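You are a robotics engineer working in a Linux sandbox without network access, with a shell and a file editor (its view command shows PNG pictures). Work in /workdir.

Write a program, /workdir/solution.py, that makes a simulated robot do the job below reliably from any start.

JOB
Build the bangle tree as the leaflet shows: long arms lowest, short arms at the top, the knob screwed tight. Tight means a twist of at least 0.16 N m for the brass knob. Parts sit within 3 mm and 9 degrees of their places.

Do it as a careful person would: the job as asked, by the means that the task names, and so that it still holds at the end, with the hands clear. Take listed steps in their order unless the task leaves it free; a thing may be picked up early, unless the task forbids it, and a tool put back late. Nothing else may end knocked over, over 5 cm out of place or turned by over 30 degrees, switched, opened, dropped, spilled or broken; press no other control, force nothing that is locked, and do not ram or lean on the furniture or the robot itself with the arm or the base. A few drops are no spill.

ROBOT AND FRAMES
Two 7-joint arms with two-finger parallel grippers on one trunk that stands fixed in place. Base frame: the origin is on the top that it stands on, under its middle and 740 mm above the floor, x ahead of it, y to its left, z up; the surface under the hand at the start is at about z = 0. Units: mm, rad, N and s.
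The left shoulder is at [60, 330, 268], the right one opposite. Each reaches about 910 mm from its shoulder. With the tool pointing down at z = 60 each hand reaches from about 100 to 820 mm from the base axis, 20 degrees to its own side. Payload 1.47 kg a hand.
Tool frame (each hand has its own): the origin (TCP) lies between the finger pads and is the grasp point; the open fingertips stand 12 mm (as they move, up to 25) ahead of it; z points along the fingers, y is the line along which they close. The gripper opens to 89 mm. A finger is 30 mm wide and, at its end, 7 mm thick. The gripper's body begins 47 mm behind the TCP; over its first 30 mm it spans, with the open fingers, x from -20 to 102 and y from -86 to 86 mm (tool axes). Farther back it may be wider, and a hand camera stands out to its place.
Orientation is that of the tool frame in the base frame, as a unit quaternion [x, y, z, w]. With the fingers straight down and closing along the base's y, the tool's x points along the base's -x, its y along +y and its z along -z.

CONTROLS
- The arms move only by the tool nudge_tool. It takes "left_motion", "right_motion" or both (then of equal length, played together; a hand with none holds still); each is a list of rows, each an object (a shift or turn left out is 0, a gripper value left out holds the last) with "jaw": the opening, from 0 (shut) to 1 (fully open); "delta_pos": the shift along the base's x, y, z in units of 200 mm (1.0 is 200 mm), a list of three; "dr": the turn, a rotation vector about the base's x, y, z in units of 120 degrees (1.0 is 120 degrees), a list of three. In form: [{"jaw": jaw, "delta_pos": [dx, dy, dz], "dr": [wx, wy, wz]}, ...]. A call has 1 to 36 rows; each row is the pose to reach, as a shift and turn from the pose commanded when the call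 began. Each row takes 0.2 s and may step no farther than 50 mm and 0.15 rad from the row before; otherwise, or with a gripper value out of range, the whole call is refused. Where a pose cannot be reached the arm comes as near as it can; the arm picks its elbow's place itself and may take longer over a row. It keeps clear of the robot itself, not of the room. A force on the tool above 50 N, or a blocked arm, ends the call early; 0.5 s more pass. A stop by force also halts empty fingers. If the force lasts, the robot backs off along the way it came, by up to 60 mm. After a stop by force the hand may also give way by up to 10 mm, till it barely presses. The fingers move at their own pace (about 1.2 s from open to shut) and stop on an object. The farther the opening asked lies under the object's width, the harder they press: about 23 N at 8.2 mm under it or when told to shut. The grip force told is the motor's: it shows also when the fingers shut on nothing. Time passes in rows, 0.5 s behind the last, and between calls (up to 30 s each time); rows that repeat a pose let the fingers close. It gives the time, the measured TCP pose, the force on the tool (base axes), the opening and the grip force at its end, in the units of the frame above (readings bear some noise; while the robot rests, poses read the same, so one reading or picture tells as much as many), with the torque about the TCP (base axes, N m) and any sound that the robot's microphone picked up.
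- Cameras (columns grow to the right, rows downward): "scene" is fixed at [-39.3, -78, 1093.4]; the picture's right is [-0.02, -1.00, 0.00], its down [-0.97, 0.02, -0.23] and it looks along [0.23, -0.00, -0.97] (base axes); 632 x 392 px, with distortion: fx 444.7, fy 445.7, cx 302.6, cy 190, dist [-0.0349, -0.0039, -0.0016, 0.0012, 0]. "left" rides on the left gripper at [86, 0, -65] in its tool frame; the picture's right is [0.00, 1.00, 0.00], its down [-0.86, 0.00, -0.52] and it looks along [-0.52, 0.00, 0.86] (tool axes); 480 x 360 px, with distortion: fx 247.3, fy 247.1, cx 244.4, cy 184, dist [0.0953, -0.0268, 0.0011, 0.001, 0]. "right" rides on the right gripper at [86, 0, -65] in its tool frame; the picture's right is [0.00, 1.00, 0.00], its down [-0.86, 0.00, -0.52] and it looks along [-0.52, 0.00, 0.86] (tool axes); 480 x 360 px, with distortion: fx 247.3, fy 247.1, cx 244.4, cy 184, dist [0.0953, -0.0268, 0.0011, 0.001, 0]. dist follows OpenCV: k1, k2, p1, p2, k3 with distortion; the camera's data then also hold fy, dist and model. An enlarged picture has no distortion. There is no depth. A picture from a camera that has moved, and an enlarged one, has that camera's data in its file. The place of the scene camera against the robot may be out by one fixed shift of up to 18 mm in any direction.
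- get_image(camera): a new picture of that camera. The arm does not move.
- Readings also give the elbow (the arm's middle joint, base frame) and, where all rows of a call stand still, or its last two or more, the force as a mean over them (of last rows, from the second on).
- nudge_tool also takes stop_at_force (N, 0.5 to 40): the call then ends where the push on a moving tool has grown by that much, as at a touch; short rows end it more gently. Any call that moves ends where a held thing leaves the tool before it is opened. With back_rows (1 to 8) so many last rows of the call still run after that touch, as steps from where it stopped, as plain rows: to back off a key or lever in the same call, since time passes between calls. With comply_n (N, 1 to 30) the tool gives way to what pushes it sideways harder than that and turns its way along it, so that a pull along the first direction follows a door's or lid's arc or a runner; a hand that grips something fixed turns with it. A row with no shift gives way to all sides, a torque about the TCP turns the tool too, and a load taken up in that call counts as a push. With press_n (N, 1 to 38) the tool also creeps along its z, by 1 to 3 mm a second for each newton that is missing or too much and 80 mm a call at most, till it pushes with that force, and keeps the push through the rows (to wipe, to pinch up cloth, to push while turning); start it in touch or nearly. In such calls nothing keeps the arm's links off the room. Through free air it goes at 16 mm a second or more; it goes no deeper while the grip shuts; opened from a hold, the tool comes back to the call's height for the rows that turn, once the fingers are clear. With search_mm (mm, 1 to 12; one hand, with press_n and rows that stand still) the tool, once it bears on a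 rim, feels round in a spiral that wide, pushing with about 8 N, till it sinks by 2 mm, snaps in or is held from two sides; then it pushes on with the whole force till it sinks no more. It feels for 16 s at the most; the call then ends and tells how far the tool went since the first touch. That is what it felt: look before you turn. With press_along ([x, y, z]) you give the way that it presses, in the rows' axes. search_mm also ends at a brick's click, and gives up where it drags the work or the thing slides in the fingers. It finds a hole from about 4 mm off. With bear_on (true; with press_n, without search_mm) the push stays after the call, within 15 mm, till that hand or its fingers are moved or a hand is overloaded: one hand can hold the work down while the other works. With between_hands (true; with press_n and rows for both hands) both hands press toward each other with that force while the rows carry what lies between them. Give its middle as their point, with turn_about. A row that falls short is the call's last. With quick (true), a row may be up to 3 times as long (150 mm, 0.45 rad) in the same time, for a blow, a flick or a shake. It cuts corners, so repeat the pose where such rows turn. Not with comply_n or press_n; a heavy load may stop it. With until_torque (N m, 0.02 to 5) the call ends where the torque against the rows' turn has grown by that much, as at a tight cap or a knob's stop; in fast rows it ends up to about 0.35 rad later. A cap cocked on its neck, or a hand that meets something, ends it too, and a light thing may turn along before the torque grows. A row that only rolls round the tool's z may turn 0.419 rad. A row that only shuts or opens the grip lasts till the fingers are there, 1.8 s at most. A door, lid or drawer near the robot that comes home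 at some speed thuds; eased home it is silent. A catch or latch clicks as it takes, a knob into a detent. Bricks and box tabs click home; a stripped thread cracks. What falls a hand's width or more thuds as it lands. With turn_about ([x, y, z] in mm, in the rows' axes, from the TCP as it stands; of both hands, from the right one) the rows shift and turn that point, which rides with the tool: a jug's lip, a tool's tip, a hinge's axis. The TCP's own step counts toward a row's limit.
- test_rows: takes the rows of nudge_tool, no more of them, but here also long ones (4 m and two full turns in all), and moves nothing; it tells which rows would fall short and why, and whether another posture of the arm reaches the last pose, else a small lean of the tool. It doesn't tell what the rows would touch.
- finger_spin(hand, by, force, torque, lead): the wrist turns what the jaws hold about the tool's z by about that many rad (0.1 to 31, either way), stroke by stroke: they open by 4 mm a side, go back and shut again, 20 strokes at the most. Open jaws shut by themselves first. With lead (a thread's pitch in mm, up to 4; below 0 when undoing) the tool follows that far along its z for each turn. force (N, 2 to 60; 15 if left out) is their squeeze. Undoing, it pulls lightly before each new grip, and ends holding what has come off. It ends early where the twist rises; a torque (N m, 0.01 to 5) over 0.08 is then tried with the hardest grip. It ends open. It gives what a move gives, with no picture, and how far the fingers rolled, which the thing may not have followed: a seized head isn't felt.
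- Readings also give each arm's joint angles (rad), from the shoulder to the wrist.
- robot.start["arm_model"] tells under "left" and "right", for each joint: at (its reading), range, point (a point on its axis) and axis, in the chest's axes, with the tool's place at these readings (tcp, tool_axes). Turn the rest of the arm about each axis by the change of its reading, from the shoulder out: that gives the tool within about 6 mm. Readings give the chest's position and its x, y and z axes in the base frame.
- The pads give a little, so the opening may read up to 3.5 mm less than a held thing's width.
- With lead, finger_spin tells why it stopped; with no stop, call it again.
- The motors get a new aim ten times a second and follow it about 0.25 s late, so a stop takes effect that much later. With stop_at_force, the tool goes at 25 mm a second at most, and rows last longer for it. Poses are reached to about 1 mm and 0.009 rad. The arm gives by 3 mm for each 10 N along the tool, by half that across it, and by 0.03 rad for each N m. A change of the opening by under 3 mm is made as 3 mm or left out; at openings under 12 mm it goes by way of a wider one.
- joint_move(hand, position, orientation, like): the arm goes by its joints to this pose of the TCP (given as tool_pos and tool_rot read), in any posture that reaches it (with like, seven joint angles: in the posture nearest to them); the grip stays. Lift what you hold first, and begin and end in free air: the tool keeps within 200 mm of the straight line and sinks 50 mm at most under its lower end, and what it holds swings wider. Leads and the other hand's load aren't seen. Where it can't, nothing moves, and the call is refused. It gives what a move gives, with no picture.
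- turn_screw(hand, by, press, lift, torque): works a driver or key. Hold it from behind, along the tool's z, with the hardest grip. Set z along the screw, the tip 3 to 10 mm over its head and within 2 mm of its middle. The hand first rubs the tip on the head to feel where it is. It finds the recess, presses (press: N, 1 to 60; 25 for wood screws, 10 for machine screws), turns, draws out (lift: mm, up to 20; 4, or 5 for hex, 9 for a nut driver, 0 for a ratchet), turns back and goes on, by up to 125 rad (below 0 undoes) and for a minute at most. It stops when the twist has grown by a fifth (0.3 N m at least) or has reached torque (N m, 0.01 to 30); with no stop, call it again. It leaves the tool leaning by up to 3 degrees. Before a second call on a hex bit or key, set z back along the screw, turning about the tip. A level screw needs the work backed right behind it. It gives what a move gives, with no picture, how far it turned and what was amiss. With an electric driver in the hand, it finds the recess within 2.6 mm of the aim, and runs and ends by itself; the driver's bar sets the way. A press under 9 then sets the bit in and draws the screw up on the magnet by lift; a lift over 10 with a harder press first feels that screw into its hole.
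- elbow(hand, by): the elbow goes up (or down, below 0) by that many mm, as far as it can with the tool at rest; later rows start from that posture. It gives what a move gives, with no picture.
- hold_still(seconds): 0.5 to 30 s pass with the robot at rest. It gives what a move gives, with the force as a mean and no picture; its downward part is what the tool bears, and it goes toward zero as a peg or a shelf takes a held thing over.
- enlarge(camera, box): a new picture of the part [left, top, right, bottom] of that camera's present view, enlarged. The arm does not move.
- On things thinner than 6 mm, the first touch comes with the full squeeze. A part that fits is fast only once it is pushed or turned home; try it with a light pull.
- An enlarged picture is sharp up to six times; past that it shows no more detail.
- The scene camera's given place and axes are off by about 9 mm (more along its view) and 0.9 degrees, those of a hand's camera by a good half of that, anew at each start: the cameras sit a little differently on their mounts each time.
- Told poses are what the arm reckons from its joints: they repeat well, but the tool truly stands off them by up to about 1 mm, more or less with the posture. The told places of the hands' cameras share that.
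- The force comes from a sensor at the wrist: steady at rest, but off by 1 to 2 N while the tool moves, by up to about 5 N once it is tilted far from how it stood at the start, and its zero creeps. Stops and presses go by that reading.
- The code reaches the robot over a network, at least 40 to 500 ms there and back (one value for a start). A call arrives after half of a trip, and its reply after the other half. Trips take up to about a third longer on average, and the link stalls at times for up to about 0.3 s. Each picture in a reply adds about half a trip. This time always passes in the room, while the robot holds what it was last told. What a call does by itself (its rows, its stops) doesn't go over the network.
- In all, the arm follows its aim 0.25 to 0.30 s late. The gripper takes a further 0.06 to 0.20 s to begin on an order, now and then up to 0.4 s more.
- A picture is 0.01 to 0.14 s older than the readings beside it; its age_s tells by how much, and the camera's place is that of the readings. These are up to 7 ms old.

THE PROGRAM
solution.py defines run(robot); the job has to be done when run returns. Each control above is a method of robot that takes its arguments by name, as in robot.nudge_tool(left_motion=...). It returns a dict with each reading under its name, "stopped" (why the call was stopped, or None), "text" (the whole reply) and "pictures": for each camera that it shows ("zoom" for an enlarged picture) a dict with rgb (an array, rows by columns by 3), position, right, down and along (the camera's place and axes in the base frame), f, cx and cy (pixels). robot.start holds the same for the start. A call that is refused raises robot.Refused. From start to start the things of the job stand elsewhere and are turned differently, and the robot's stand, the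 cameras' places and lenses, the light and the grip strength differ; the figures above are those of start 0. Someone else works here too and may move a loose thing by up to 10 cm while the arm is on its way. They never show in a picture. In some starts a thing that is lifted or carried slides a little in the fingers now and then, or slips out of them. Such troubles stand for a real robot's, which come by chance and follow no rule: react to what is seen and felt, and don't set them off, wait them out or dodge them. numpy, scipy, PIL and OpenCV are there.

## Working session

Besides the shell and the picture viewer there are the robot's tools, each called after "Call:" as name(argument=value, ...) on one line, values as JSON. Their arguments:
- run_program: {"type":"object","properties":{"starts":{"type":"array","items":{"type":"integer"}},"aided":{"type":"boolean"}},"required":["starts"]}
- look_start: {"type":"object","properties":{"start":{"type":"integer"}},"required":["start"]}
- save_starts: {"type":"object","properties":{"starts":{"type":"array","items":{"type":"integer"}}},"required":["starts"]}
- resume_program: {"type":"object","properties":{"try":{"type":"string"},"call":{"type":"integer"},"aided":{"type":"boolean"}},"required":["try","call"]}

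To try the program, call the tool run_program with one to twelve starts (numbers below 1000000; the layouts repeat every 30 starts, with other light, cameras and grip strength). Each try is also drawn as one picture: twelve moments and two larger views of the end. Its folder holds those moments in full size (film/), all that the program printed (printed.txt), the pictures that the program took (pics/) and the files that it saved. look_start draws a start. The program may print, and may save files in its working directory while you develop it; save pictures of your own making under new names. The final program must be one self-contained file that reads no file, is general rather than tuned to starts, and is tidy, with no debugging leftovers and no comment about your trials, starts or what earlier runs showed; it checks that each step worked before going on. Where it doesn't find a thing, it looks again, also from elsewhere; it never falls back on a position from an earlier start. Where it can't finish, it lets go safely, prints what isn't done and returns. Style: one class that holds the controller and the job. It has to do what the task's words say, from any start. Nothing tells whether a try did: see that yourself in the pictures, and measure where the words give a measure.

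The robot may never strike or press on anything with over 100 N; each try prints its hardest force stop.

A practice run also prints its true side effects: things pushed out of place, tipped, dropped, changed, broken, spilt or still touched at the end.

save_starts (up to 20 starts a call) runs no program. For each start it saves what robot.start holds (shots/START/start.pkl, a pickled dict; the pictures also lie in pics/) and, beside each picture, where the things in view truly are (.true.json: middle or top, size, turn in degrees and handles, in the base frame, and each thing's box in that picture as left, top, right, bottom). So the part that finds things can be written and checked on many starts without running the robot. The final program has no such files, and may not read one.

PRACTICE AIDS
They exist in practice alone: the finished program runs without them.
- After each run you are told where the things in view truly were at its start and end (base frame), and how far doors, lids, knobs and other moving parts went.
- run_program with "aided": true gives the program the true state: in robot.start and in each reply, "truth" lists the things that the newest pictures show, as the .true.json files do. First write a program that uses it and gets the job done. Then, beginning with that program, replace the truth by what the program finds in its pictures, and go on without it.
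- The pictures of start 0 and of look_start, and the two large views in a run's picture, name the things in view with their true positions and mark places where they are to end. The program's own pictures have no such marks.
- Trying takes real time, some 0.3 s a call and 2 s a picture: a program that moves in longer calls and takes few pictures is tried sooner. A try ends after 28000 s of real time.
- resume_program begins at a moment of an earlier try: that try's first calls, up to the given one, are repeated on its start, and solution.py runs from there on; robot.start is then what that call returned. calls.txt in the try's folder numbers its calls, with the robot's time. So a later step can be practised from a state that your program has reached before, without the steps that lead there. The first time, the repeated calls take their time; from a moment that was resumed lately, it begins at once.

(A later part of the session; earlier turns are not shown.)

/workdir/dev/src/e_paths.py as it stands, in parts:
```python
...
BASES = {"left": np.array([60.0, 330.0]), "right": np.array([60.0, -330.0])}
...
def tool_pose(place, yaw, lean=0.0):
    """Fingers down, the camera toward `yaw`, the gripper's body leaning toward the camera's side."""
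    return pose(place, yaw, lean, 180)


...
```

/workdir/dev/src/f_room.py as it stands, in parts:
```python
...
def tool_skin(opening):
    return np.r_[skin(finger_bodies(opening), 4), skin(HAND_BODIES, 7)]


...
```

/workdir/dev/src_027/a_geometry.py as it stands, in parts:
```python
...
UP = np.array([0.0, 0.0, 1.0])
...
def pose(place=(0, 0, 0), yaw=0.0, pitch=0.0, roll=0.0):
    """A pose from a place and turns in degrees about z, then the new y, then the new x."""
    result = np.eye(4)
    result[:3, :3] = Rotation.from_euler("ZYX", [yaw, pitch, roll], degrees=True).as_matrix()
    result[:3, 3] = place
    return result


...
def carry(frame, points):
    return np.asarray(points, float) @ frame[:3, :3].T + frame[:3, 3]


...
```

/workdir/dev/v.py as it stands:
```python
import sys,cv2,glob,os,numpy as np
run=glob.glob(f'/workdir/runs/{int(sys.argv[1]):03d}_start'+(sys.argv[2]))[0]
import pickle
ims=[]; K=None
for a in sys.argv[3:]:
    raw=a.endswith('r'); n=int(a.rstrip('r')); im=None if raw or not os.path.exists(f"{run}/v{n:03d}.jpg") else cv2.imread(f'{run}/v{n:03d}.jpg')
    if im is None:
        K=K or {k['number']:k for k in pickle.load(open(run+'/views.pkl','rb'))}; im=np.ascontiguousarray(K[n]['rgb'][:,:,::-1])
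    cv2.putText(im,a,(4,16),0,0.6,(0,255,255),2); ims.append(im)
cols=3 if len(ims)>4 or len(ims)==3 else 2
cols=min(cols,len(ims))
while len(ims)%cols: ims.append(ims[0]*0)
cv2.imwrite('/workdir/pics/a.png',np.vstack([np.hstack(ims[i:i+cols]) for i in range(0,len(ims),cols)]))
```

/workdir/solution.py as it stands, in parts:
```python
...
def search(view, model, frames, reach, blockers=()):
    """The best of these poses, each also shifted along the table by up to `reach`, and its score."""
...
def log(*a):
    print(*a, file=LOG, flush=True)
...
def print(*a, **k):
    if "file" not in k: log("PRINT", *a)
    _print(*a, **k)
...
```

View /workdir/shots/9/pics/000_scene.png

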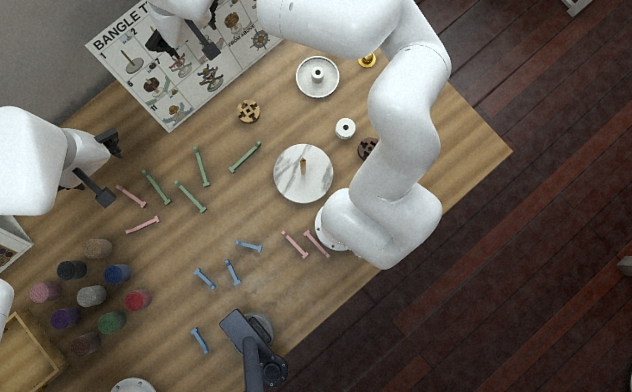

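```bash
cd /workdir; for r in 026 027; do echo == $r; sed -n '/^def JOB/,$p' runs/${r}_start9/solution.py | tail -42 | cut -c1-190; head -c 2500 runs/${r}_start9/log.txt; done
```

```text
== 026
def JOB(d):
    d.build()
def JOB(d):
    import re
    d.use("left"); d.set_jaws(22); d.use("right"); d.set_jaws(22); d.park()
    d.travel(d.station(380, 10, 300, 0))
    out = []
    def code(goal):
        back = shifted(goal, 90 * UP - 40 * goal[:3, 2])
        ok = TreeBuilder.in_reach.__get__(Record(hand=d.hand, aim=d.aim, reaches=lambda p: TreeBuilder.reaches(d, p)))([back, goal])
        t = " ".join(d.robot.last["text"].split())
        out.append((goal, ok, t))
        return "o" if ok else "+" if "another posture" in t else "."
    WHICH = int(abs(d.robot.start["left_tool_pos"][0]) * 10) % 1
    for bearing, tdir in ((90, 30), (90, 60), (30, 30), (-60, -60)):
        for cam, tilts in ((0, (0, 20, 42)), (180, (0, 20, 40, 55, 66)), (90, (20, 35, 48)), (-90, (35, 48))):
            for tilt in tilts:
                row = ""
                for r in (60, 75, 90, 105, 120, 135, 150):
                    tip = carry(pose((*BASES["right"], 15), bearing), (r, 0, 0))
                    goal = pose(tip, tdir, tilt) @ tool_pose((0, 0, 0), cam) @ pose(-24 * UP)
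                    row += code(goal)
                log("bearing", bearing, "dir", tdir, "cam", cam, "tilt", tilt, row)
    pickle.dump(out, open("probe.pkl", "wb"))
    t2.6 r nudge 9 [549.2 -330.5 399.9|179.9 0.1 180.0] F [ 0.  -0.1 -0.1] o 88.7 j3 -1.5 j7 -2.8 e 532 
    t7.5 r joint 0 [31.1 -658.8 399.7|-94.9 0.1 179.9] F [-0.1 -0.2 -0.1] o 88.7 j3 0.0 j7 -0.0 e 554 
    t9.4 l nudge 1 [462.3 -17.8 252.0|180.0 0.0 180.0] F [ 0.   0.3 -0.1] o 22.9 j3 0.1 j7 -2.4 e 545 
    t12.0 l nudge 9 [461.6 -18.2 399.9|180.0 0.0 180.0] F [-0.1  0.  -0.3] o 22.9 j3 0.1 j7 -2.4 e 540 
    t15.8 l joint 0 [30.9 658.6 400.0|95.2 0.1 179.9] F [0.1 0.1 0. ] o 22.3 j3 0.0 j7 -0.0 e 554 
    t17.7 r nudge 1 [31.4 -658.6 399.8|-94.8 0.1 179.8] F [-0.4  0.  -0.1] o 21.6 j3 0.0 j7 -0.0 e 554 
    t22.8 r nudge 21 [434.0 -263.3 300.5|10.1 -0.3 180.0] F [-0.4  0.1  0. ] o 21.6 j3 0.8 j7 -0.4 e 538 
bearing 90 dir 30 cam 0 tilt 0 .....++
bearing 90 dir 30 cam 0 tilt 20 ....ooo
bearing 90 dir 30 cam 0 tilt 42 ..ooooo
bearing 90 dir 30 cam 180 tilt 0 .....++
bearing 90 dir 30 cam 180 tilt 20 ....+++
bearing 90 dir 30 cam 180 tilt 40 ..++++o
bearing 90 dir 30 cam 180 tilt 55 ..++ooo
bearing 90 dir 30 cam 180 tilt 66 ..ooooo
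bearing 90 dir 30 cam 90 tilt 20 ...oooo
bearing 90 dir 30 cam 90 tilt 35 ..ooooo
bearing 90 dir 30 cam 90 tilt 48 ..ooooo
bearing 90 dir 30 cam -90 tilt 35 ..ooooo
bearing 90 dir 30 cam -90 tilt 48 ..ooooo
bearing 90 dir 60 cam 0 tilt 0 .....++
bearing 90 dir 60 cam 0 tilt 20 ..ooooo
bearing 90 dir 60 cam 0 tilt 42 ..ooooo
bearing 90 dir 60 cam 180 tilt 0 .......
bearing 90 dir 60 cam 180 tilt 20 .....++
bearing 90 dir 60 cam 180 tilt 40 ..++ooo
bearing 90 dir 60 cam 180 tilt 55 ..+oooo
bearing 90 dir 60 cam 180 tilt 66 .+++ooo
bearing 90 dir 60 cam 90 tilt 20 ...oooo
bearing 90 dir 60 cam 90 tilt 35 ..ooooo
bearing 90 dir 60 cam 90 tilt 48 ..ooooo
bearing 90 dir 60 cam -90 tilt 35 ..ooooo
bearing 90 dir 60 cam -90 tilt 48 ..ooooo
bearing 30 dir 30 cam 0 tilt 0 .....++
bearing 30 dir 30 cam 0 tilt 20 ...oooo
bearing 30 dir 30 cam 0 tilt 42 ..+oooo
bearing 30 dir 30 cam 180 tilt 0 .......
bearing 30 dir 30 cam 180 tilt 20 .....oo
bearing 30 dir 30 cam 180 tilt 40 ..+oooo
bearing 30 dir 30 cam 180 tilt 55 ..ooooo
bearing 30 dir 30 cam 180 tilt 66 ..ooooo
bearing 30 dir 30 cam 90 tilt 20 ....ooo
bearing 30 dir 30 cam 90 tilt 35 ...oooo
bearing 30 dir 30 cam 90 tilt 48 ...oooo
bearing 30 dir 30 cam -90 tilt 35 ...oooo
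bearing 30 dir 30 cam -90 tilt 48 ...oooo
bearing -60 dir -60 cam 0 tilt 0 .....++
bearing -60 dir -60 cam 0 tilt 20 ..ooooo
bearing -60 dir -60 cam 0 tilt 42 ..ooooo
bearing -60 dir -60 cam 180 tilt 0 .......
bea== 027
                for x in (85, 95, 100, 105, 110, 120):
                    goal = pose((x, -254, 4 + 15 * abs(np.sin(np.radians(lean)))), roll=-roll) @ tool_pose((0, 0, 0), yaw, lean) @ pose(-24 * UP)
                    row += code(goal)
                log("yaw", yaw, "lean", lean, "roll", roll, row)
def RIGHTING(d):
    def fallen(): return [p for p in d.loose if KINDS[p.kind].side]
    def attempt(f):
        try: f(); return True
        except RuntimeError as e:
            print("Setback:", e)
            try: d.recover()
            except RuntimeError as e: print("Setback:", e)
    attempt(d.advance)
    def pick(name): return min([p for p in d.loose if p.kind == name], key=lambda p: abs(base_distance(p.frame[:2, 3]) - 400))
    def rolled():
        part = pick("medium arm"); log("STEP rolled")
        plan = d.choose([p for p in d.plans(part, d.spots(part), "move") if abs(p.taking[2, 1]) > 0.45])
        if plan and d.take(plan):
            d.rise(30); d.look(); d.set_down(plan.goal); d.recover()
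            print("rolled:", [(p.kind, int(gap(p.frame, plan.goal)[0])) for p in d.loose if gap(p.frame, plan.goal)[0] < 40])
    attempt(rolled)
    def topple(name, side):
        log("STEP topple", name)
        part = pick(name)
        plan = d.choose([p for p in d.plans(part, d.spots(part), "move") if p.taking[2, 2] < -0.99])
        if not plan or not d.take(plan): return
        d.set_down(plan.goal); d.set_jaws(0)
        yaw = tool_yaw(d.tool()) - heading(part.frame[:, 0]); L = KINDS[name].length
        at = lambda y, z: part.frame @ tool_pose((L / 2 - 12, y * side, z + 24), yaw)
        d.follow([at(-18, 45)], [at(-18, 20)]); d.lower(at(20, 20), 8, 3); d.rise(40)
        d.forget(part); d.recover(); print("toppled:", [(p.kind, brief(p.frame)) for p in fallen()])
    def right():
        part = fallen()[0]; log("STEP right", part.kind)
        plan = d.choose(d.detours(part, 0))
        if not plan: raise RuntimeError("no plan")
        if d.take(plan):
            d.rise(30); d.look(); d.set_down(plan.goal); d.look(); d.recover()
            print(plan.purpose, "->", [(p.kind, int(gap(p.frame, plan.goal)[0])) for p in d.loose if gap(p.frame, plan.goal)[0] < 40])
    for name, side in (("long arm", 1), ("short arm", -1), ("medium arm", -1), ("short arm", 1)):
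        attempt(lambda: topple(name, side))
        for _ in range(3):
            if fallen(): attempt(right)
    t2.6 r nudge 9 [549.2 -330.5 399.9|179.9 0.1 180.0] F [ 0.  -0.1 -0.1] o 88.7 j3 -1.5 j7 -2.8 e 532 
    t7.5 r joint 0 [31.1 -658.8 399.7|-94.9 0.1 179.9] F [-0.1 -0.2 -0.1] o 88.7 j3 0.0 j7 -0.0 e 554 
    t9.4 l nudge 1 [462.3 -17.8 252.0|180.0 0.0 180.0] F [ 0.   0.3 -0.1] o 22.9 j3 0.1 j7 -2.4 e 545 
    t12.0 l nudge 9 [461.6 -18.2 399.9|180.0 0.0 180.0] F [-0.1  0.  -0.3] o 22.9 j3 0.1 j7 -2.4 e 540 
    t15.8 l joint 0 [30.6 658.8 400.1|95.1 0.1 179.9] F [-0.1 -0.1 -0.1] o 22.9 j3 0.0 j7 -0.0 e 554 
    t17.7 r nudge 1 [31.4 -658.6 399.8|-94.8 0.1 179.8] F [-0.4 -0.1 -0.2] o 17.6 j3 0.0 j7 -0.0 e 554 
    t22.8 r nudge 21 [434.4 -263.5 300.1|9.9 0.1 179.7] F [-0.3  0.2  0. ] o 17.6 j3 0.8 j7 -0.3 e 538 
yaw 0 lean 20 roll 0 ......
yaw 0 lean 20 roll 15 .....o
yaw 0 lean 20 roll 30 ...+oo
yaw 0 lean 32 roll 0 .....o
yaw 0 lean 32 roll 15 .....o
yaw 0 lean 32 roll 30 ...ooo
yaw 0 lean 45 roll 0 .....o
yaw 0 lean 45 roll 15 .....o
yaw 0 lean 45 roll 30 ...+oo
yaw 0 lean 55 roll 0 ....+o
yaw 0 lean 55 roll 15 ....oo
yaw 0 lean 55 roll 30 ...+oo
yaw 180 lean -45 roll 0 .....o
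yaw 180 lean -45 roll 15 ....oo
yaw 180 lean -45 roll 30 ...+oo
yaw 180 lean -66 roll 0 .....o
yaw 180 lean -66 roll 15 ....oo
yaw 180 lean -66 roll 30 ...+oo
yaw 20 lean 32 roll 0 ....+o
yaw 20 lean 32 roll 15 ..+++o
yaw 20 lean 32 roll 30 .++ooo
yaw 20 lean 45 roll 0 ...++o
yaw 20 lean 45 roll 15 ...+oo
yaw 20 lean 45 roll 30 ..oooo
wall 193 cpu 2 {'test_rows': [147, 167.2], 'nudge_tool': [5, 14.0], 'joint_move': [2, 9.2]}
```

```bash
cd /workdir; sed -n '/^def JOB/,$p' runs/027_start9/solution.py | head -30 | cut -c1-190; tail -32 runs/027_start9/log.txt | head -8; python3 - <<'E'
import re
L=open('/workdir/runs/031_start9/log.txt').read().split('\n')
i=[k for k,l in enumerate(L) if 'call 945' in l][0]
seen={}
for l in L[i:]:
    m=re.search(r'not in reach (\w) \d+ \[(\S+) (\S+) (\S+)\|(\S+) (\S+) (\S+)\].*?(short by .*)',l)
    if m and abs(float(m.group(3))+250)<30 and float(m.group(2))<150:
        seen[tuple(m.group(i) for i in range(1,8))]=m.group(8)[:110]
print(len(seen))
for k in sorted(seen,key=lambda k:-float(k[1]))[:45]: print(*k,seen[k].replace('reaches the last pose','').replace('short by',''))
E
```

```text
def JOB(d):
    d.build()
def JOB(d):
    x, y, z = d.robot.start["left_tool_pos"]
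    near = lambda *p: norm(np.array([x, y, z]) - p) < 1.5
    if near(462.2, -21.3, 349.0) or near(430.3, 391.8, 292.0): return RIGHTING(d)
    if near(462.3, -17.8, 252.1): return PROBE(d)
    d.build()
def PROBE(d):
    d.use("left"); d.set_jaws(22); d.use("right"); d.set_jaws(18); d.park()
    d.travel(d.station(380, 10, 300, 0))
    def code(goal):
        back = shifted(goal, 90 * UP - 40 * goal[:3, 2])
        ok = TreeBuilder.in_reach.__get__(Record(hand=d.hand, aim=d.aim, reaches=lambda p: TreeBuilder.reaches(d, p)))([back, goal])
        t = " ".join(d.robot.last["text"].split())
        return "o" if ok else "+" if "another posture" in t else "."
    for yaw, leans in ((0, (20, 32, 45, 55)), (180, (-45, -66)), (20, (32, 45))):
        for lean in leans:
            for roll in (0, 15, 30):
                row = ""
                for x in (85, 95, 100, 105, 110, 120):
                    goal = pose((x, -254, 4 + 15 * abs(np.sin(np.radians(lean)))), roll=-roll) @ tool_pose((0, 0, 0), yaw, lean) @ pose(-24 * UP)
                    row += code(goal)
                log("yaw", yaw, "lean", lean, "roll", roll, row)
def RIGHTING(d):
    def fallen(): return [p for p in d.loose if KINDS[p.kind].side]
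    def attempt(f):
        try: f(); return True
        except RuntimeError as e:
            print("Setback:", e)
    t2.6 r nudge 9 [549.2 -330.5 399.9|179.9 0.1 180.0] F [ 0.  -0.1 -0.1] o 88.7 j3 -1.5 j7 -2.8 e 532 
    t7.5 r joint 0 [31.1 -658.8 399.7|-94.9 0.1 179.9] F [-0.1 -0.2 -0.1] o 88.7 j3 0.0 j7 -0.0 e 554 
    t9.4 l nudge 1 [462.3 -17.8 252.0|180.0 0.0 180.0] F [ 0.   0.3 -0.1] o 22.9 j3 0.1 j7 -2.4 e 545 
    t12.0 l nudge 9 [461.6 -18.2 399.9|180.0 0.0 180.0] F [-0.1  0.  -0.3] o 22.9 j3 0.1 j7 -2.4 e 540 
    t15.8 l joint 0 [30.6 658.8 400.1|95.1 0.1 179.9] F [-0.1 -0.1 -0.1] o 22.9 j3 0.0 j7 -0.0 e 554 
    t17.7 r nudge 1 [31.4 -658.6 399.8|-94.8 0.1 179.8] F [-0.4 -0.1 -0.2] o 17.6 j3 0.0 j7 -0.0 e 554 
    t22.8 r nudge 21 [434.4 -263.5 300.1|9.9 0.1 179.7] F [-0.3  0.2  0. ] o 17.6 j3 0.8 j7 -0.3 e 538 
yaw 0 lean 20 roll 0 ......
30
r 117.3 -258.9 36.6 17.4 39.5 -156.4  78.0 mm and 0.0 rad; no clear posture  from here)
r 112.8 -247.1 37.0 -8.2 28.4 159.4  72.0 mm and 0.0 rad; no clear posture  from here)
r 112.8 -247.1 37.0 171.8 -28.4 -159.4  72.0 mm and 0.0 rad; no clear posture  from here)
r 110.9 -238.0 42.2 11.4 40.5 145.3  53.0 mm and 0.0 rad; no clear posture  from here; it does with the tool turned b
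r 110.9 -238.0 42.2 -168.6 -40.5 -145.3  53.0 mm and 0.0 rad; no clear posture  from here; it does with the tool turned b
r 105.9 -239.5 42.8 20.9 27.8 150.7  59.0 mm and 0.0 rad; no clear posture  from here; it does with the tool turned b
r 105.9 -239.5 42.8 -159.1 -27.8 -150.7  59.0 mm and 0.0 rad; no clear posture  from here)
r 102.2 -253.9 31.4 1.9 42.0 180.0  9.0 mm and 0.035 rad; no clear posture  from here)
r 100.6 -241.2 35.0 1.9 0.0 148.0  81.0 mm and 0.0 rad; no clear posture  from here)
r 100.6 -241.2 35.0 -178.1 0.0 -148.0  73.0 mm and 0.0 rad; no clear posture  from here)
r 100.6 -242.0 41.8 28.5 14.5 153.4  70.0 mm and 0.0 rad; no clear posture  from here)
r 100.6 -242.0 41.8 -151.5 -14.5 -153.4  66.0 mm and 0.0 rad; no clear posture  from here)
r 91.9 -241.9 35.8 -6.2 12.7 147.1  74.0 mm and 0.0 rad; no clear posture  from here)
r 91.9 -241.9 35.8 173.8 -12.7 -147.1  74.0 mm and 0.0 rad; no clear posture  from here)
r 85.6 -241.6 33.1 1.9 0.0 148.0  9.0 mm and 0.017 rad; no clear posture  from here)
r 85.6 -241.6 33.1 -178.1 0.0 -148.0  6.0 mm and 0.052 rad; no clear posture  from here)
r 79.7 -243.6 36.9 -15.1 25.1 144.2  4.0 mm and 0.017 rad; no clear posture  from here)
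r 79.7 -243.6 36.9 164.9 -25.1 -144.2  8.0 mm and 0.087 rad; no clear posture  from here)
r 73.9 -242.5 35.8 -6.2 12.7 147.1  18.0 mm and 0.052 rad; no clear posture  from here)
r 73.9 -242.5 35.8 173.8 -12.7 -147.1  17.0 mm and 0.192 rad; no clear posture  from here)
r 55.6 -242.6 33.1 1.9 0.0 148.0  22.0 mm and 0.035 rad; no clear posture  from here)
r 55.6 -242.6 33.1 -178.1 0.0 -148.0  13.0 mm and 0.105 rad; no clear posture  from here)
r 19.7 -250.2 35.9 -168.0 28.4 -159.4  17.0 mm and 0.209 rad; no clear posture  from here)
r 19.7 -250.2 35.9 12.0 -28.4 159.4  21.0 mm and 0.052 rad; no clear posture  from here)
r 19.6 -245.5 36.9 -161.1 25.1 -144.2  10.0 mm and 0.105 rad; no clear posture  from here)
r 19.6 -245.5 36.9 18.9 -25.1 144.2  11.0 mm and 0.035 rad; no clear posture  from here)
r 16.4 -244.4 35.8 -170.0 12.7 -147.1  5.0 mm and 0.052 rad; no clear posture  from here)
r 15.7 -251.2 35.5 -162.6 39.5 -156.4  16.0 mm and 0.209 rad; no clear posture  from here)
r 15.5 -247.3 36.6 -152.6 34.6 -139.9  11.0 mm and 0.105 rad; no clear posture  from here)
r 8.8 -248.9 31.4 151.9 42.0 180.0  14.0 mm and 0.105 rad; no clear posture  from here)
```

```bash
cd /workdir/dev; cat > t41.py <<'E'
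from lib import *
P=pickle.load(open('/workdir/runs/026_start9/probe.pkl','rb'))
def dist(T,o):
    p=carry(T,tool_skin(o)); r=norm(p[:,:2]-BASES['right'],axis=1)
    col=(r-53)[p[:,2]<330].min()
    plate=np.hypot(np.maximum(r-63,0),np.maximum(p[:,2]-10,0)).min()
    return col,plate
rows=[]
for g,ok,t in P:
    rows.append((*dist(g,22),ok or 'another posture' in t, ok))
rows=np.array(rows,float)
for lo in range(-10,60,3):
    m=(rows[:,0]>=lo)&(rows[:,0]<lo+3)
    if m.any(): print(lo,m.sum(),'any %.2f'%rows[m,2].mean(),'ok %.2f'%rows[m,3].mean(),'plate',np.round(np.sort(rows[m&(rows[:,2]>0),1])[:3]),'| bad',np.round(np.sort(rows[m&(rows[:,2]==0),1])[-3:]))
print()
res={(0,20,0):'......',(0,20,15):'.....o',(0,20,30):'...+oo',(0,32,0):'.....o',(0,32,15):'.....o',(0,32,30):'...ooo',(0,45,0):'.....o',(0,45,15):'.....o',(0,45,30):'...+oo',(0,55,0):'....+o',(0,55,15):'....oo',(0,55,30):'...+oo',(180,-45,0):'.....o',(180,-45,15):'....oo',(180,-45,30):'...+oo',(20,32,0):'....+o',(20,32,15):'..+++o',(20,32,30):'.++ooo',(20,45,0):'...++o',(20,45,15):'...+oo',(20,45,30):'..oooo'}
for (yaw,lean,roll),row in res.items():
    s=''
    for x,c in zip((85,95,100,105,110,120),row):
        goal = pose((x, -254, 4 + 15 * abs(np.sin(np.radians(lean)))), roll=-roll) @ tool_pose((0, 0, 0), yaw, lean) @ pose(-24 * UP)
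        s+=' %s%3.0f/%2.0f'%(c,*dist(goal,18))
    print(yaw,lean,roll,s)
E
python3 t41.py
```

```text
-10 5 any 0.00 ok 0.00 plate [] | bad [6. 6. 6.]
-7 10 any 0.00 ok 0.00 plate [] | bad [28. 28. 36.]
-4 2 any 0.00 ok 0.00 plate [] | bad [2. 2.]
-1 17 any 0.00 ok 0.00 plate [] | bad [44. 44. 50.]
2 17 any 0.00 ok 0.00 plate [] | bad [34. 35. 35.]
5 6 any 0.00 ok 0.00 plate [] | bad [12. 12. 37.]
8 8 any 0.25 ok 0.12 plate [ 7. 12.] | bad [14. 42. 42.]
11 5 any 0.00 ok 0.00 plate [] | bad [22. 22. 65.]
14 14 any 0.64 ok 0.43 plate [13. 13. 14.] | bad [14. 28. 28.]
17 17 any 0.94 ok 0.65 plate [13. 13. 16.] | bad [17.]
20 6 any 0.33 ok 0.00 plate [19. 52.] | bad [20. 20. 20.]
23 8 any 0.75 ok 0.38 plate [20. 23. 24.] | bad [24. 24.]
26 6 any 1.00 ok 0.67 plate [22. 22. 26.] | bad []
29 13 any 1.00 ok 0.77 plate [25. 26. 26.] | bad []
32 16 any 1.00 ok 0.75 plate [27. 27. 27.] | bad []
35 6 any 1.00 ok 0.83 plate [31. 31. 31.] | bad []
38 8 any 1.00 ok 0.62 plate [34. 35. 35.] | bad []
41 6 any 1.00 ok 0.83 plate [35. 35. 38.] | bad []
44 12 any 1.00 ok 0.83 plate [39. 39. 39.] | bad []
47 12 any 1.00 ok 1.00 plate [40. 41. 42.] | bad []
50 5 any 1.00 ok 1.00 plate [45. 45. 45.] | bad []
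53 7 any 1.00 ok 1.00 plate [47. 49. 49.] | bad []
56 6 any 1.00 ok 0.83 plate [49. 49. 52.] | bad []
59 11 any 1.00 ok 0.82 plate [53. 53. 54.] | bad []

0 20 0  .-17/ 1 .-10/ 3 . -5/ 5 . -1/ 6 .  3/ 8 . 12/13
0 20 15  . -2/ 4 .  6/ 7 .  9/ 9 . 12/10 . 16/12 o 23/16
0 20 30  . 13/ 8 . 15/11 . 17/13 + 19/14 o 21/16 o 26/20
0 32 0  . -5/ 3 .  4/ 6 .  8/ 8 . 13/10 . 17/12 o 23/17
0 32 15  .  7/ 5 . 13/ 9 . 15/11 . 17/14 . 20/16 o 25/21
0 32 30  . 14/ 7 . 17/12 . 18/14 o 21/17 o 23/20 o 28/25
0 45 0  .  7/ 4 . 12/ 8 . 14/10 . 16/13 . 19/15 o 24/21
0 45 15  . 10/ 4 . 15/ 9 . 17/12 . 19/15 . 21/18 o 27/24
0 45 30  . 14/ 6 . 18/11 . 20/14 + 23/17 o 25/20 o 31/26
0 55 0  .  8/ 4 . 12/ 8 . 15/11 . 17/14 + 20/16 o 26/22
0 55 15  . 11/ 4 . 16/ 9 . 18/12 . 20/15 o 23/18 o 29/24
0 55 30  . 13/ 4 . 18/10 . 21/13 + 24/16 o 27/19 o 32/26
180 -45 0  .  8/ 4 . 13/ 8 . 15/10 . 18/13 . 20/15 o 26/21
180 -45 15  . 11/ 5 . 15/ 9 . 17/12 . 20/15 o 22/18 o 28/24
180 -45 30  . 14/ 5 . 18/10 . 20/14 + 23/17 o 25/20 o 31/26
20 32 0  .  6/ 5 . 10/ 8 . 12/10 . 15/11 + 18/13 o 25/18
20 32 15  .  9/ 8 . 13/12 + 15/14 + 17/16 + 20/18 o 27/22
20 32 30  . 13/11 + 16/15 + 18/17 o 21/20 o 24/22 o 30/27
20 45 0  .  8/ 7 . 12/11 . 14/13 + 17/15 + 20/18 o 26/23
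20 45 15  . 11/ 9 . 15/13 . 17/16 + 20/19 o 23/21 o 29/27
20 45 30  . 15/10 . 19/15 o 21/18 o 24/21 o 26/24 o 32/30
```

```bash
cd /workdir; for s in 10 17 21 22 23 24 25 26 27 28; do echo "$s: $(grep PRINT runs/031_start$s/log.txt | sed 's/PRINT Setback: //; s/stopped in row.*the held/held/; s/; the comm.*//' | cut -c1-70 | tr '\n' '|')"; done; grep -B3 -A8 "PRINT Setback: the foot isn" runs/031_start10/log.txt runs/031_start21/log.txt -h | grep -E "fit|PRINT" | cut -c1-150; grep -B7 "PRINT Setback: the medium arm has sh" runs/031_start23/log.txt | sed 's/ \+/ /g' | cut -c1-150
```

```text
10: the foot isn't where it was|the long arm has shifted in the fingers|the right hand didn't get there: held thing left the tool|PRINT The tree is built and its knob is tight.|
17: PRINT The tree is built and its knob is tight.|
21: the foot isn't where it was|PRINT The tree is built and its knob is tight.|
22: PRINT The tree is built and its knob is tight.|
23: the medium arm has shifted in the fingers|the medium arm has shifted in the fingers|the medium arm has shifted in the fingers|the short arm has shifted in the fingers|PRINT The tree is built and its knob is tight.|
24: the medium arm isn't where it was|PRINT The tree is built and its knob is tight.|
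25: the long arm has shifted in the fingers|the right hand didn't get there: held thing left the tool|PRINT The tree is built and its knob is tight.|
26: PRINT The tree is built and its knob is tight.|
27: the right hand didn't get there: held thing left the tool|PRINT The tree is built and its knob is tight.|
28: the left hand didn't get there: held thing left the tool|PRINT The tree is built and its knob is tight.|
      fit [15, 16] ['foot'] share 0.07 n 16 (0.42 0.38 -0.00|0.00 -0.01 2.62) [330.4 -40.0 -0.0|-26.1 -0.0 0.0]
PRINT Setback: the foot isn't where it was
      fit [17] ['foot'] share 0.19 n 35 (0.66 -0.18 1.66|-0.02 -0.11 2.56) [332.2 -44.7 1.7|-2.1 -0.1 -0.0]
      fit [17] ['foot'] share 0.91 n 416 (-0.20 -0.67 -0.18|0.04 0.22 1.03) [419.9 -51.3 -0.2|-3.7 0.2 0.0]
      fit [18, 19] ['foot'] share 0.97 n 212 (-0.27 -0.17 -0.07|-0.04 0.09 -0.20) [420.1 -51.9 -0.1|0.1 0.1 -0.0]
      fit [15, 16] ['foot'] share 0.15 n 33 (-0.05 -0.14 -0.00|0.01 -0.04 -7.84) [402.3 -63.1 -0.0|30.9 -0.0 0.0]
PRINT Setback: the foot isn't where it was
      fit [17] ['foot'] share 0.20 n 35 (-1.44 2.94 -3.06|0.62 -0.03 6.10) [404.6 -64.0 -3.1|2.9 -0.1 0.6]
      fit [17] ['foot'] share 0.82 n 301 (0.10 -0.33 -0.48|-0.13 -0.03 5.94) [330.4 -94.8 -0.5|2.7 -0.0 -0.1]
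      fit [18, 19] ['foot'] share 0.98 n 211 (-0.05 -0.25 -0.12|-0.08 -0.01 -0.33) [330.6 -94.8 -0.1|0.4 -0.0 -0.1]
 t657.3 r nudge 4 [294.9 -72.4 180.2|92.4 0.4 179.7] F [-0.8 0.2 0.4] M -0.03 o 8.0 j3 0.9 j7 -1.2 e 534 
 t659.4 r nudge 4 [239.6 -74.6 180.2|92.4 0.9 -179.9] F [-0.5 0.3 0.1] M -0.04 o 8.0 j3 0.9 j7 -1.1 e 508 
 fit [68] ['medium arm'] share 0.77 n 56 (-0.00 -0.21 0.00|0.01 -0.03 -0.02) [240.2 -80.6 154.3|92.4 0.3 0.1]
 t663.6 r nudge 5 [350.2 -70.0 180.3|92.4 0.4 179.9] F [-0.5 0.4 0.4] M -0.06 o 8.0 j3 1.0 j7 -1.2 e 552 
 fit [69] ['medium arm'] share 0.70 n 51 (-0.01 -0.03 0.00|0.01 -0.02 -0.03) [350.7 -75.7 154.1|92.3 -0.2 -0.0]
 votes 68 [-1. 2.]
 votes 69 [-1. 2.]
PRINT Setback: the medium arm has shifted in the fingers
--
 t846.4 r nudge 4 [298.0 -190.2 180.3|-88.5 0.6 179.9] F [-0.7 -0.1 0.2] M -0.02 o 8.0 j3 0.7 j7 1.6 e 500 
 t848.5 r nudge 4 [354.0 -188.7 180.4|-88.5 0.6 179.9] F [-0.5 0. 0.1] M -0.01 o 8.0 j3 0.7 j7 1.6 e 534 
 fit [93] ['medium arm'] share 0.59 n 44 (-0.00 -0.34 -0.00|0.00 -0.01 0.06) [353.2 -183.0 153.7|-88.4 0.0 -0.1]
 t852.6 r nudge 5 [243.7 -191.6 180.5|-88.6 0.7 -180.0] F [-0.2 0. 0. ] M -0.01 o 8.0 j3 0.6 j7 1.7 e 450 
 fit [94] ['medium arm'] share 0.61 n 46 (-0.00 -0.04 -0.00|0.00 -0.01 0.05) [243.5 -186.3 154.0|-88.4 -0.0 -0.0]
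 votes 93 [-1. 2.]
 votes 94 [-1. 2.]
PRINT Setback: the medium arm has shifted in the fingers
--
 t926.3 r nudge 4 [237.8 -132.6 180.2|-178.4 0.7 179.9] F [-0.5 -0.4 0.1] M -0.04 o 8.0 j3 0.3 j7 -2.5 e 521 
 t928.4 r nudge 4 [239.8 -188.6 180.6|-178.4 0.7 -179.7] F [-0.5 -0.1 0. ] M -0.04 o 8.0 j3 0.2 j7 -2.6 e 493 
 fit [102] ['medium arm'] share 0.53 n 39 (0.00 -0.35 -0.00|-0.01 0.02 0.02) [246.0 -187.5 153.8|-178.4 0.0 0.3]
 t932.5 r nudge 5 [236.4 -77.4 180.8|-178.1 0.6 -179.9] F [-0.5 0. 0.1] M -0.06 o 8.0 j3 0.4 j7 -2.4 e 543 
 fit [103] ['medium arm'] share 0.56 n 42 (0.00 -0.02 -0.00|0.01 0.02 0.04) [242.5 -77.4 154.1|-177.9 0.1 0.1]
 votes 102 [-1. 2.]
 votes 103 [-1. 2.]
PRINT Setback: the medium arm has shifted in the fingers
```

```bash
cd /workdir; python3 dev/v.py 31 23 68 69 93 102 103r 69r; grep -E "votes|PRINT|^STEP|plan" runs/031_start23/log.txt | sed 's/ \+/ /g' | cut -c1-120 | sed -n '/STEP 8/,/STEP 12/p' | tr '\n' ' ' | sed 's/STEP/\nSTEP/g; s/votes//g' | cut -c1-260
```

```text
STEP 8 medium arm t 632.4 call 451  plan medium arm right fit cost 1.2 take [307.3 9.2 27.2|6.2 0.0 180.0] give [294.8 -72.4 141.2|92.3 0.0 180.0]   68 [-1. 2.]   69 [-1. 2.] PRINT Setback: the medium arm has shifted in the fingers 
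STEP 8 medium arm t 708.9 call 512  plan medium arm right fit cost 1.6 take [313.6 9.9 29.9|6.4 12.0 180.0] give [362.1 -129.7 143.9|2.1 12.0 180.0]   77 [2. 2.]   78 [2. 2.]   79 [2. 2.] 
STEP 9 medium arm t 765.7 call 561  plan medium arm right fit cost 1.7 take [136.1 -6.7 29.9|13.3 12.0 180.0] give [295.1 -67.3 143.9|92.3 12.0 180.0]   85 [2. 2.]   86 [2. 2.]   87 [2. 2.] 
STEP 10 medium arm t 821.3 call 610  plan medium arm right fit cost 3.1 take [378.1 219.3 27.2|15.5 0.0 180.0] give [298.7 -191.0 141.2|-88.5 0.0 180.0]   93 [-1. 2.]   94 [-1. 2.] PRINT Setback: the medium arm has shifted in the fingers 
STEP 10 medium arm t 899.2 call 671  plan medium arm right fit cost 3.0 take [363.0 46.1 27.2|60.3 0.0 180.0] give [238.4 -133.3 141.2|-178.3 0.0 -180.0]   102 [-1. 2.]   103 [-1. 2.] PRINT Setback: the medium arm has shifted in the fingers 
STEP 10 medium arm t 979.1 call 732  plan medium arm right fit cost 3.1 take [369.1 47.6 29.9|59.1 12.0 180.0] give [299.8 -196.0 143.9|-88.3 12.0 180.0]   111 [2. 2.]   112 [2. 2.]   113 [2. 2.] 
STEP 11 medium arm t 1038.4 call 781  plan medium arm left fit cost 3.8 take [476.2 236.6 27.2|6.2 0.0 180.0] give [243.9 -133.8 141.2|2.4 0.0 180.0]   119 [2. 0.]   120 [2. 0.]   121 [0. 0.] 
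STEP 12 spool t 1102.0 call 833 
```

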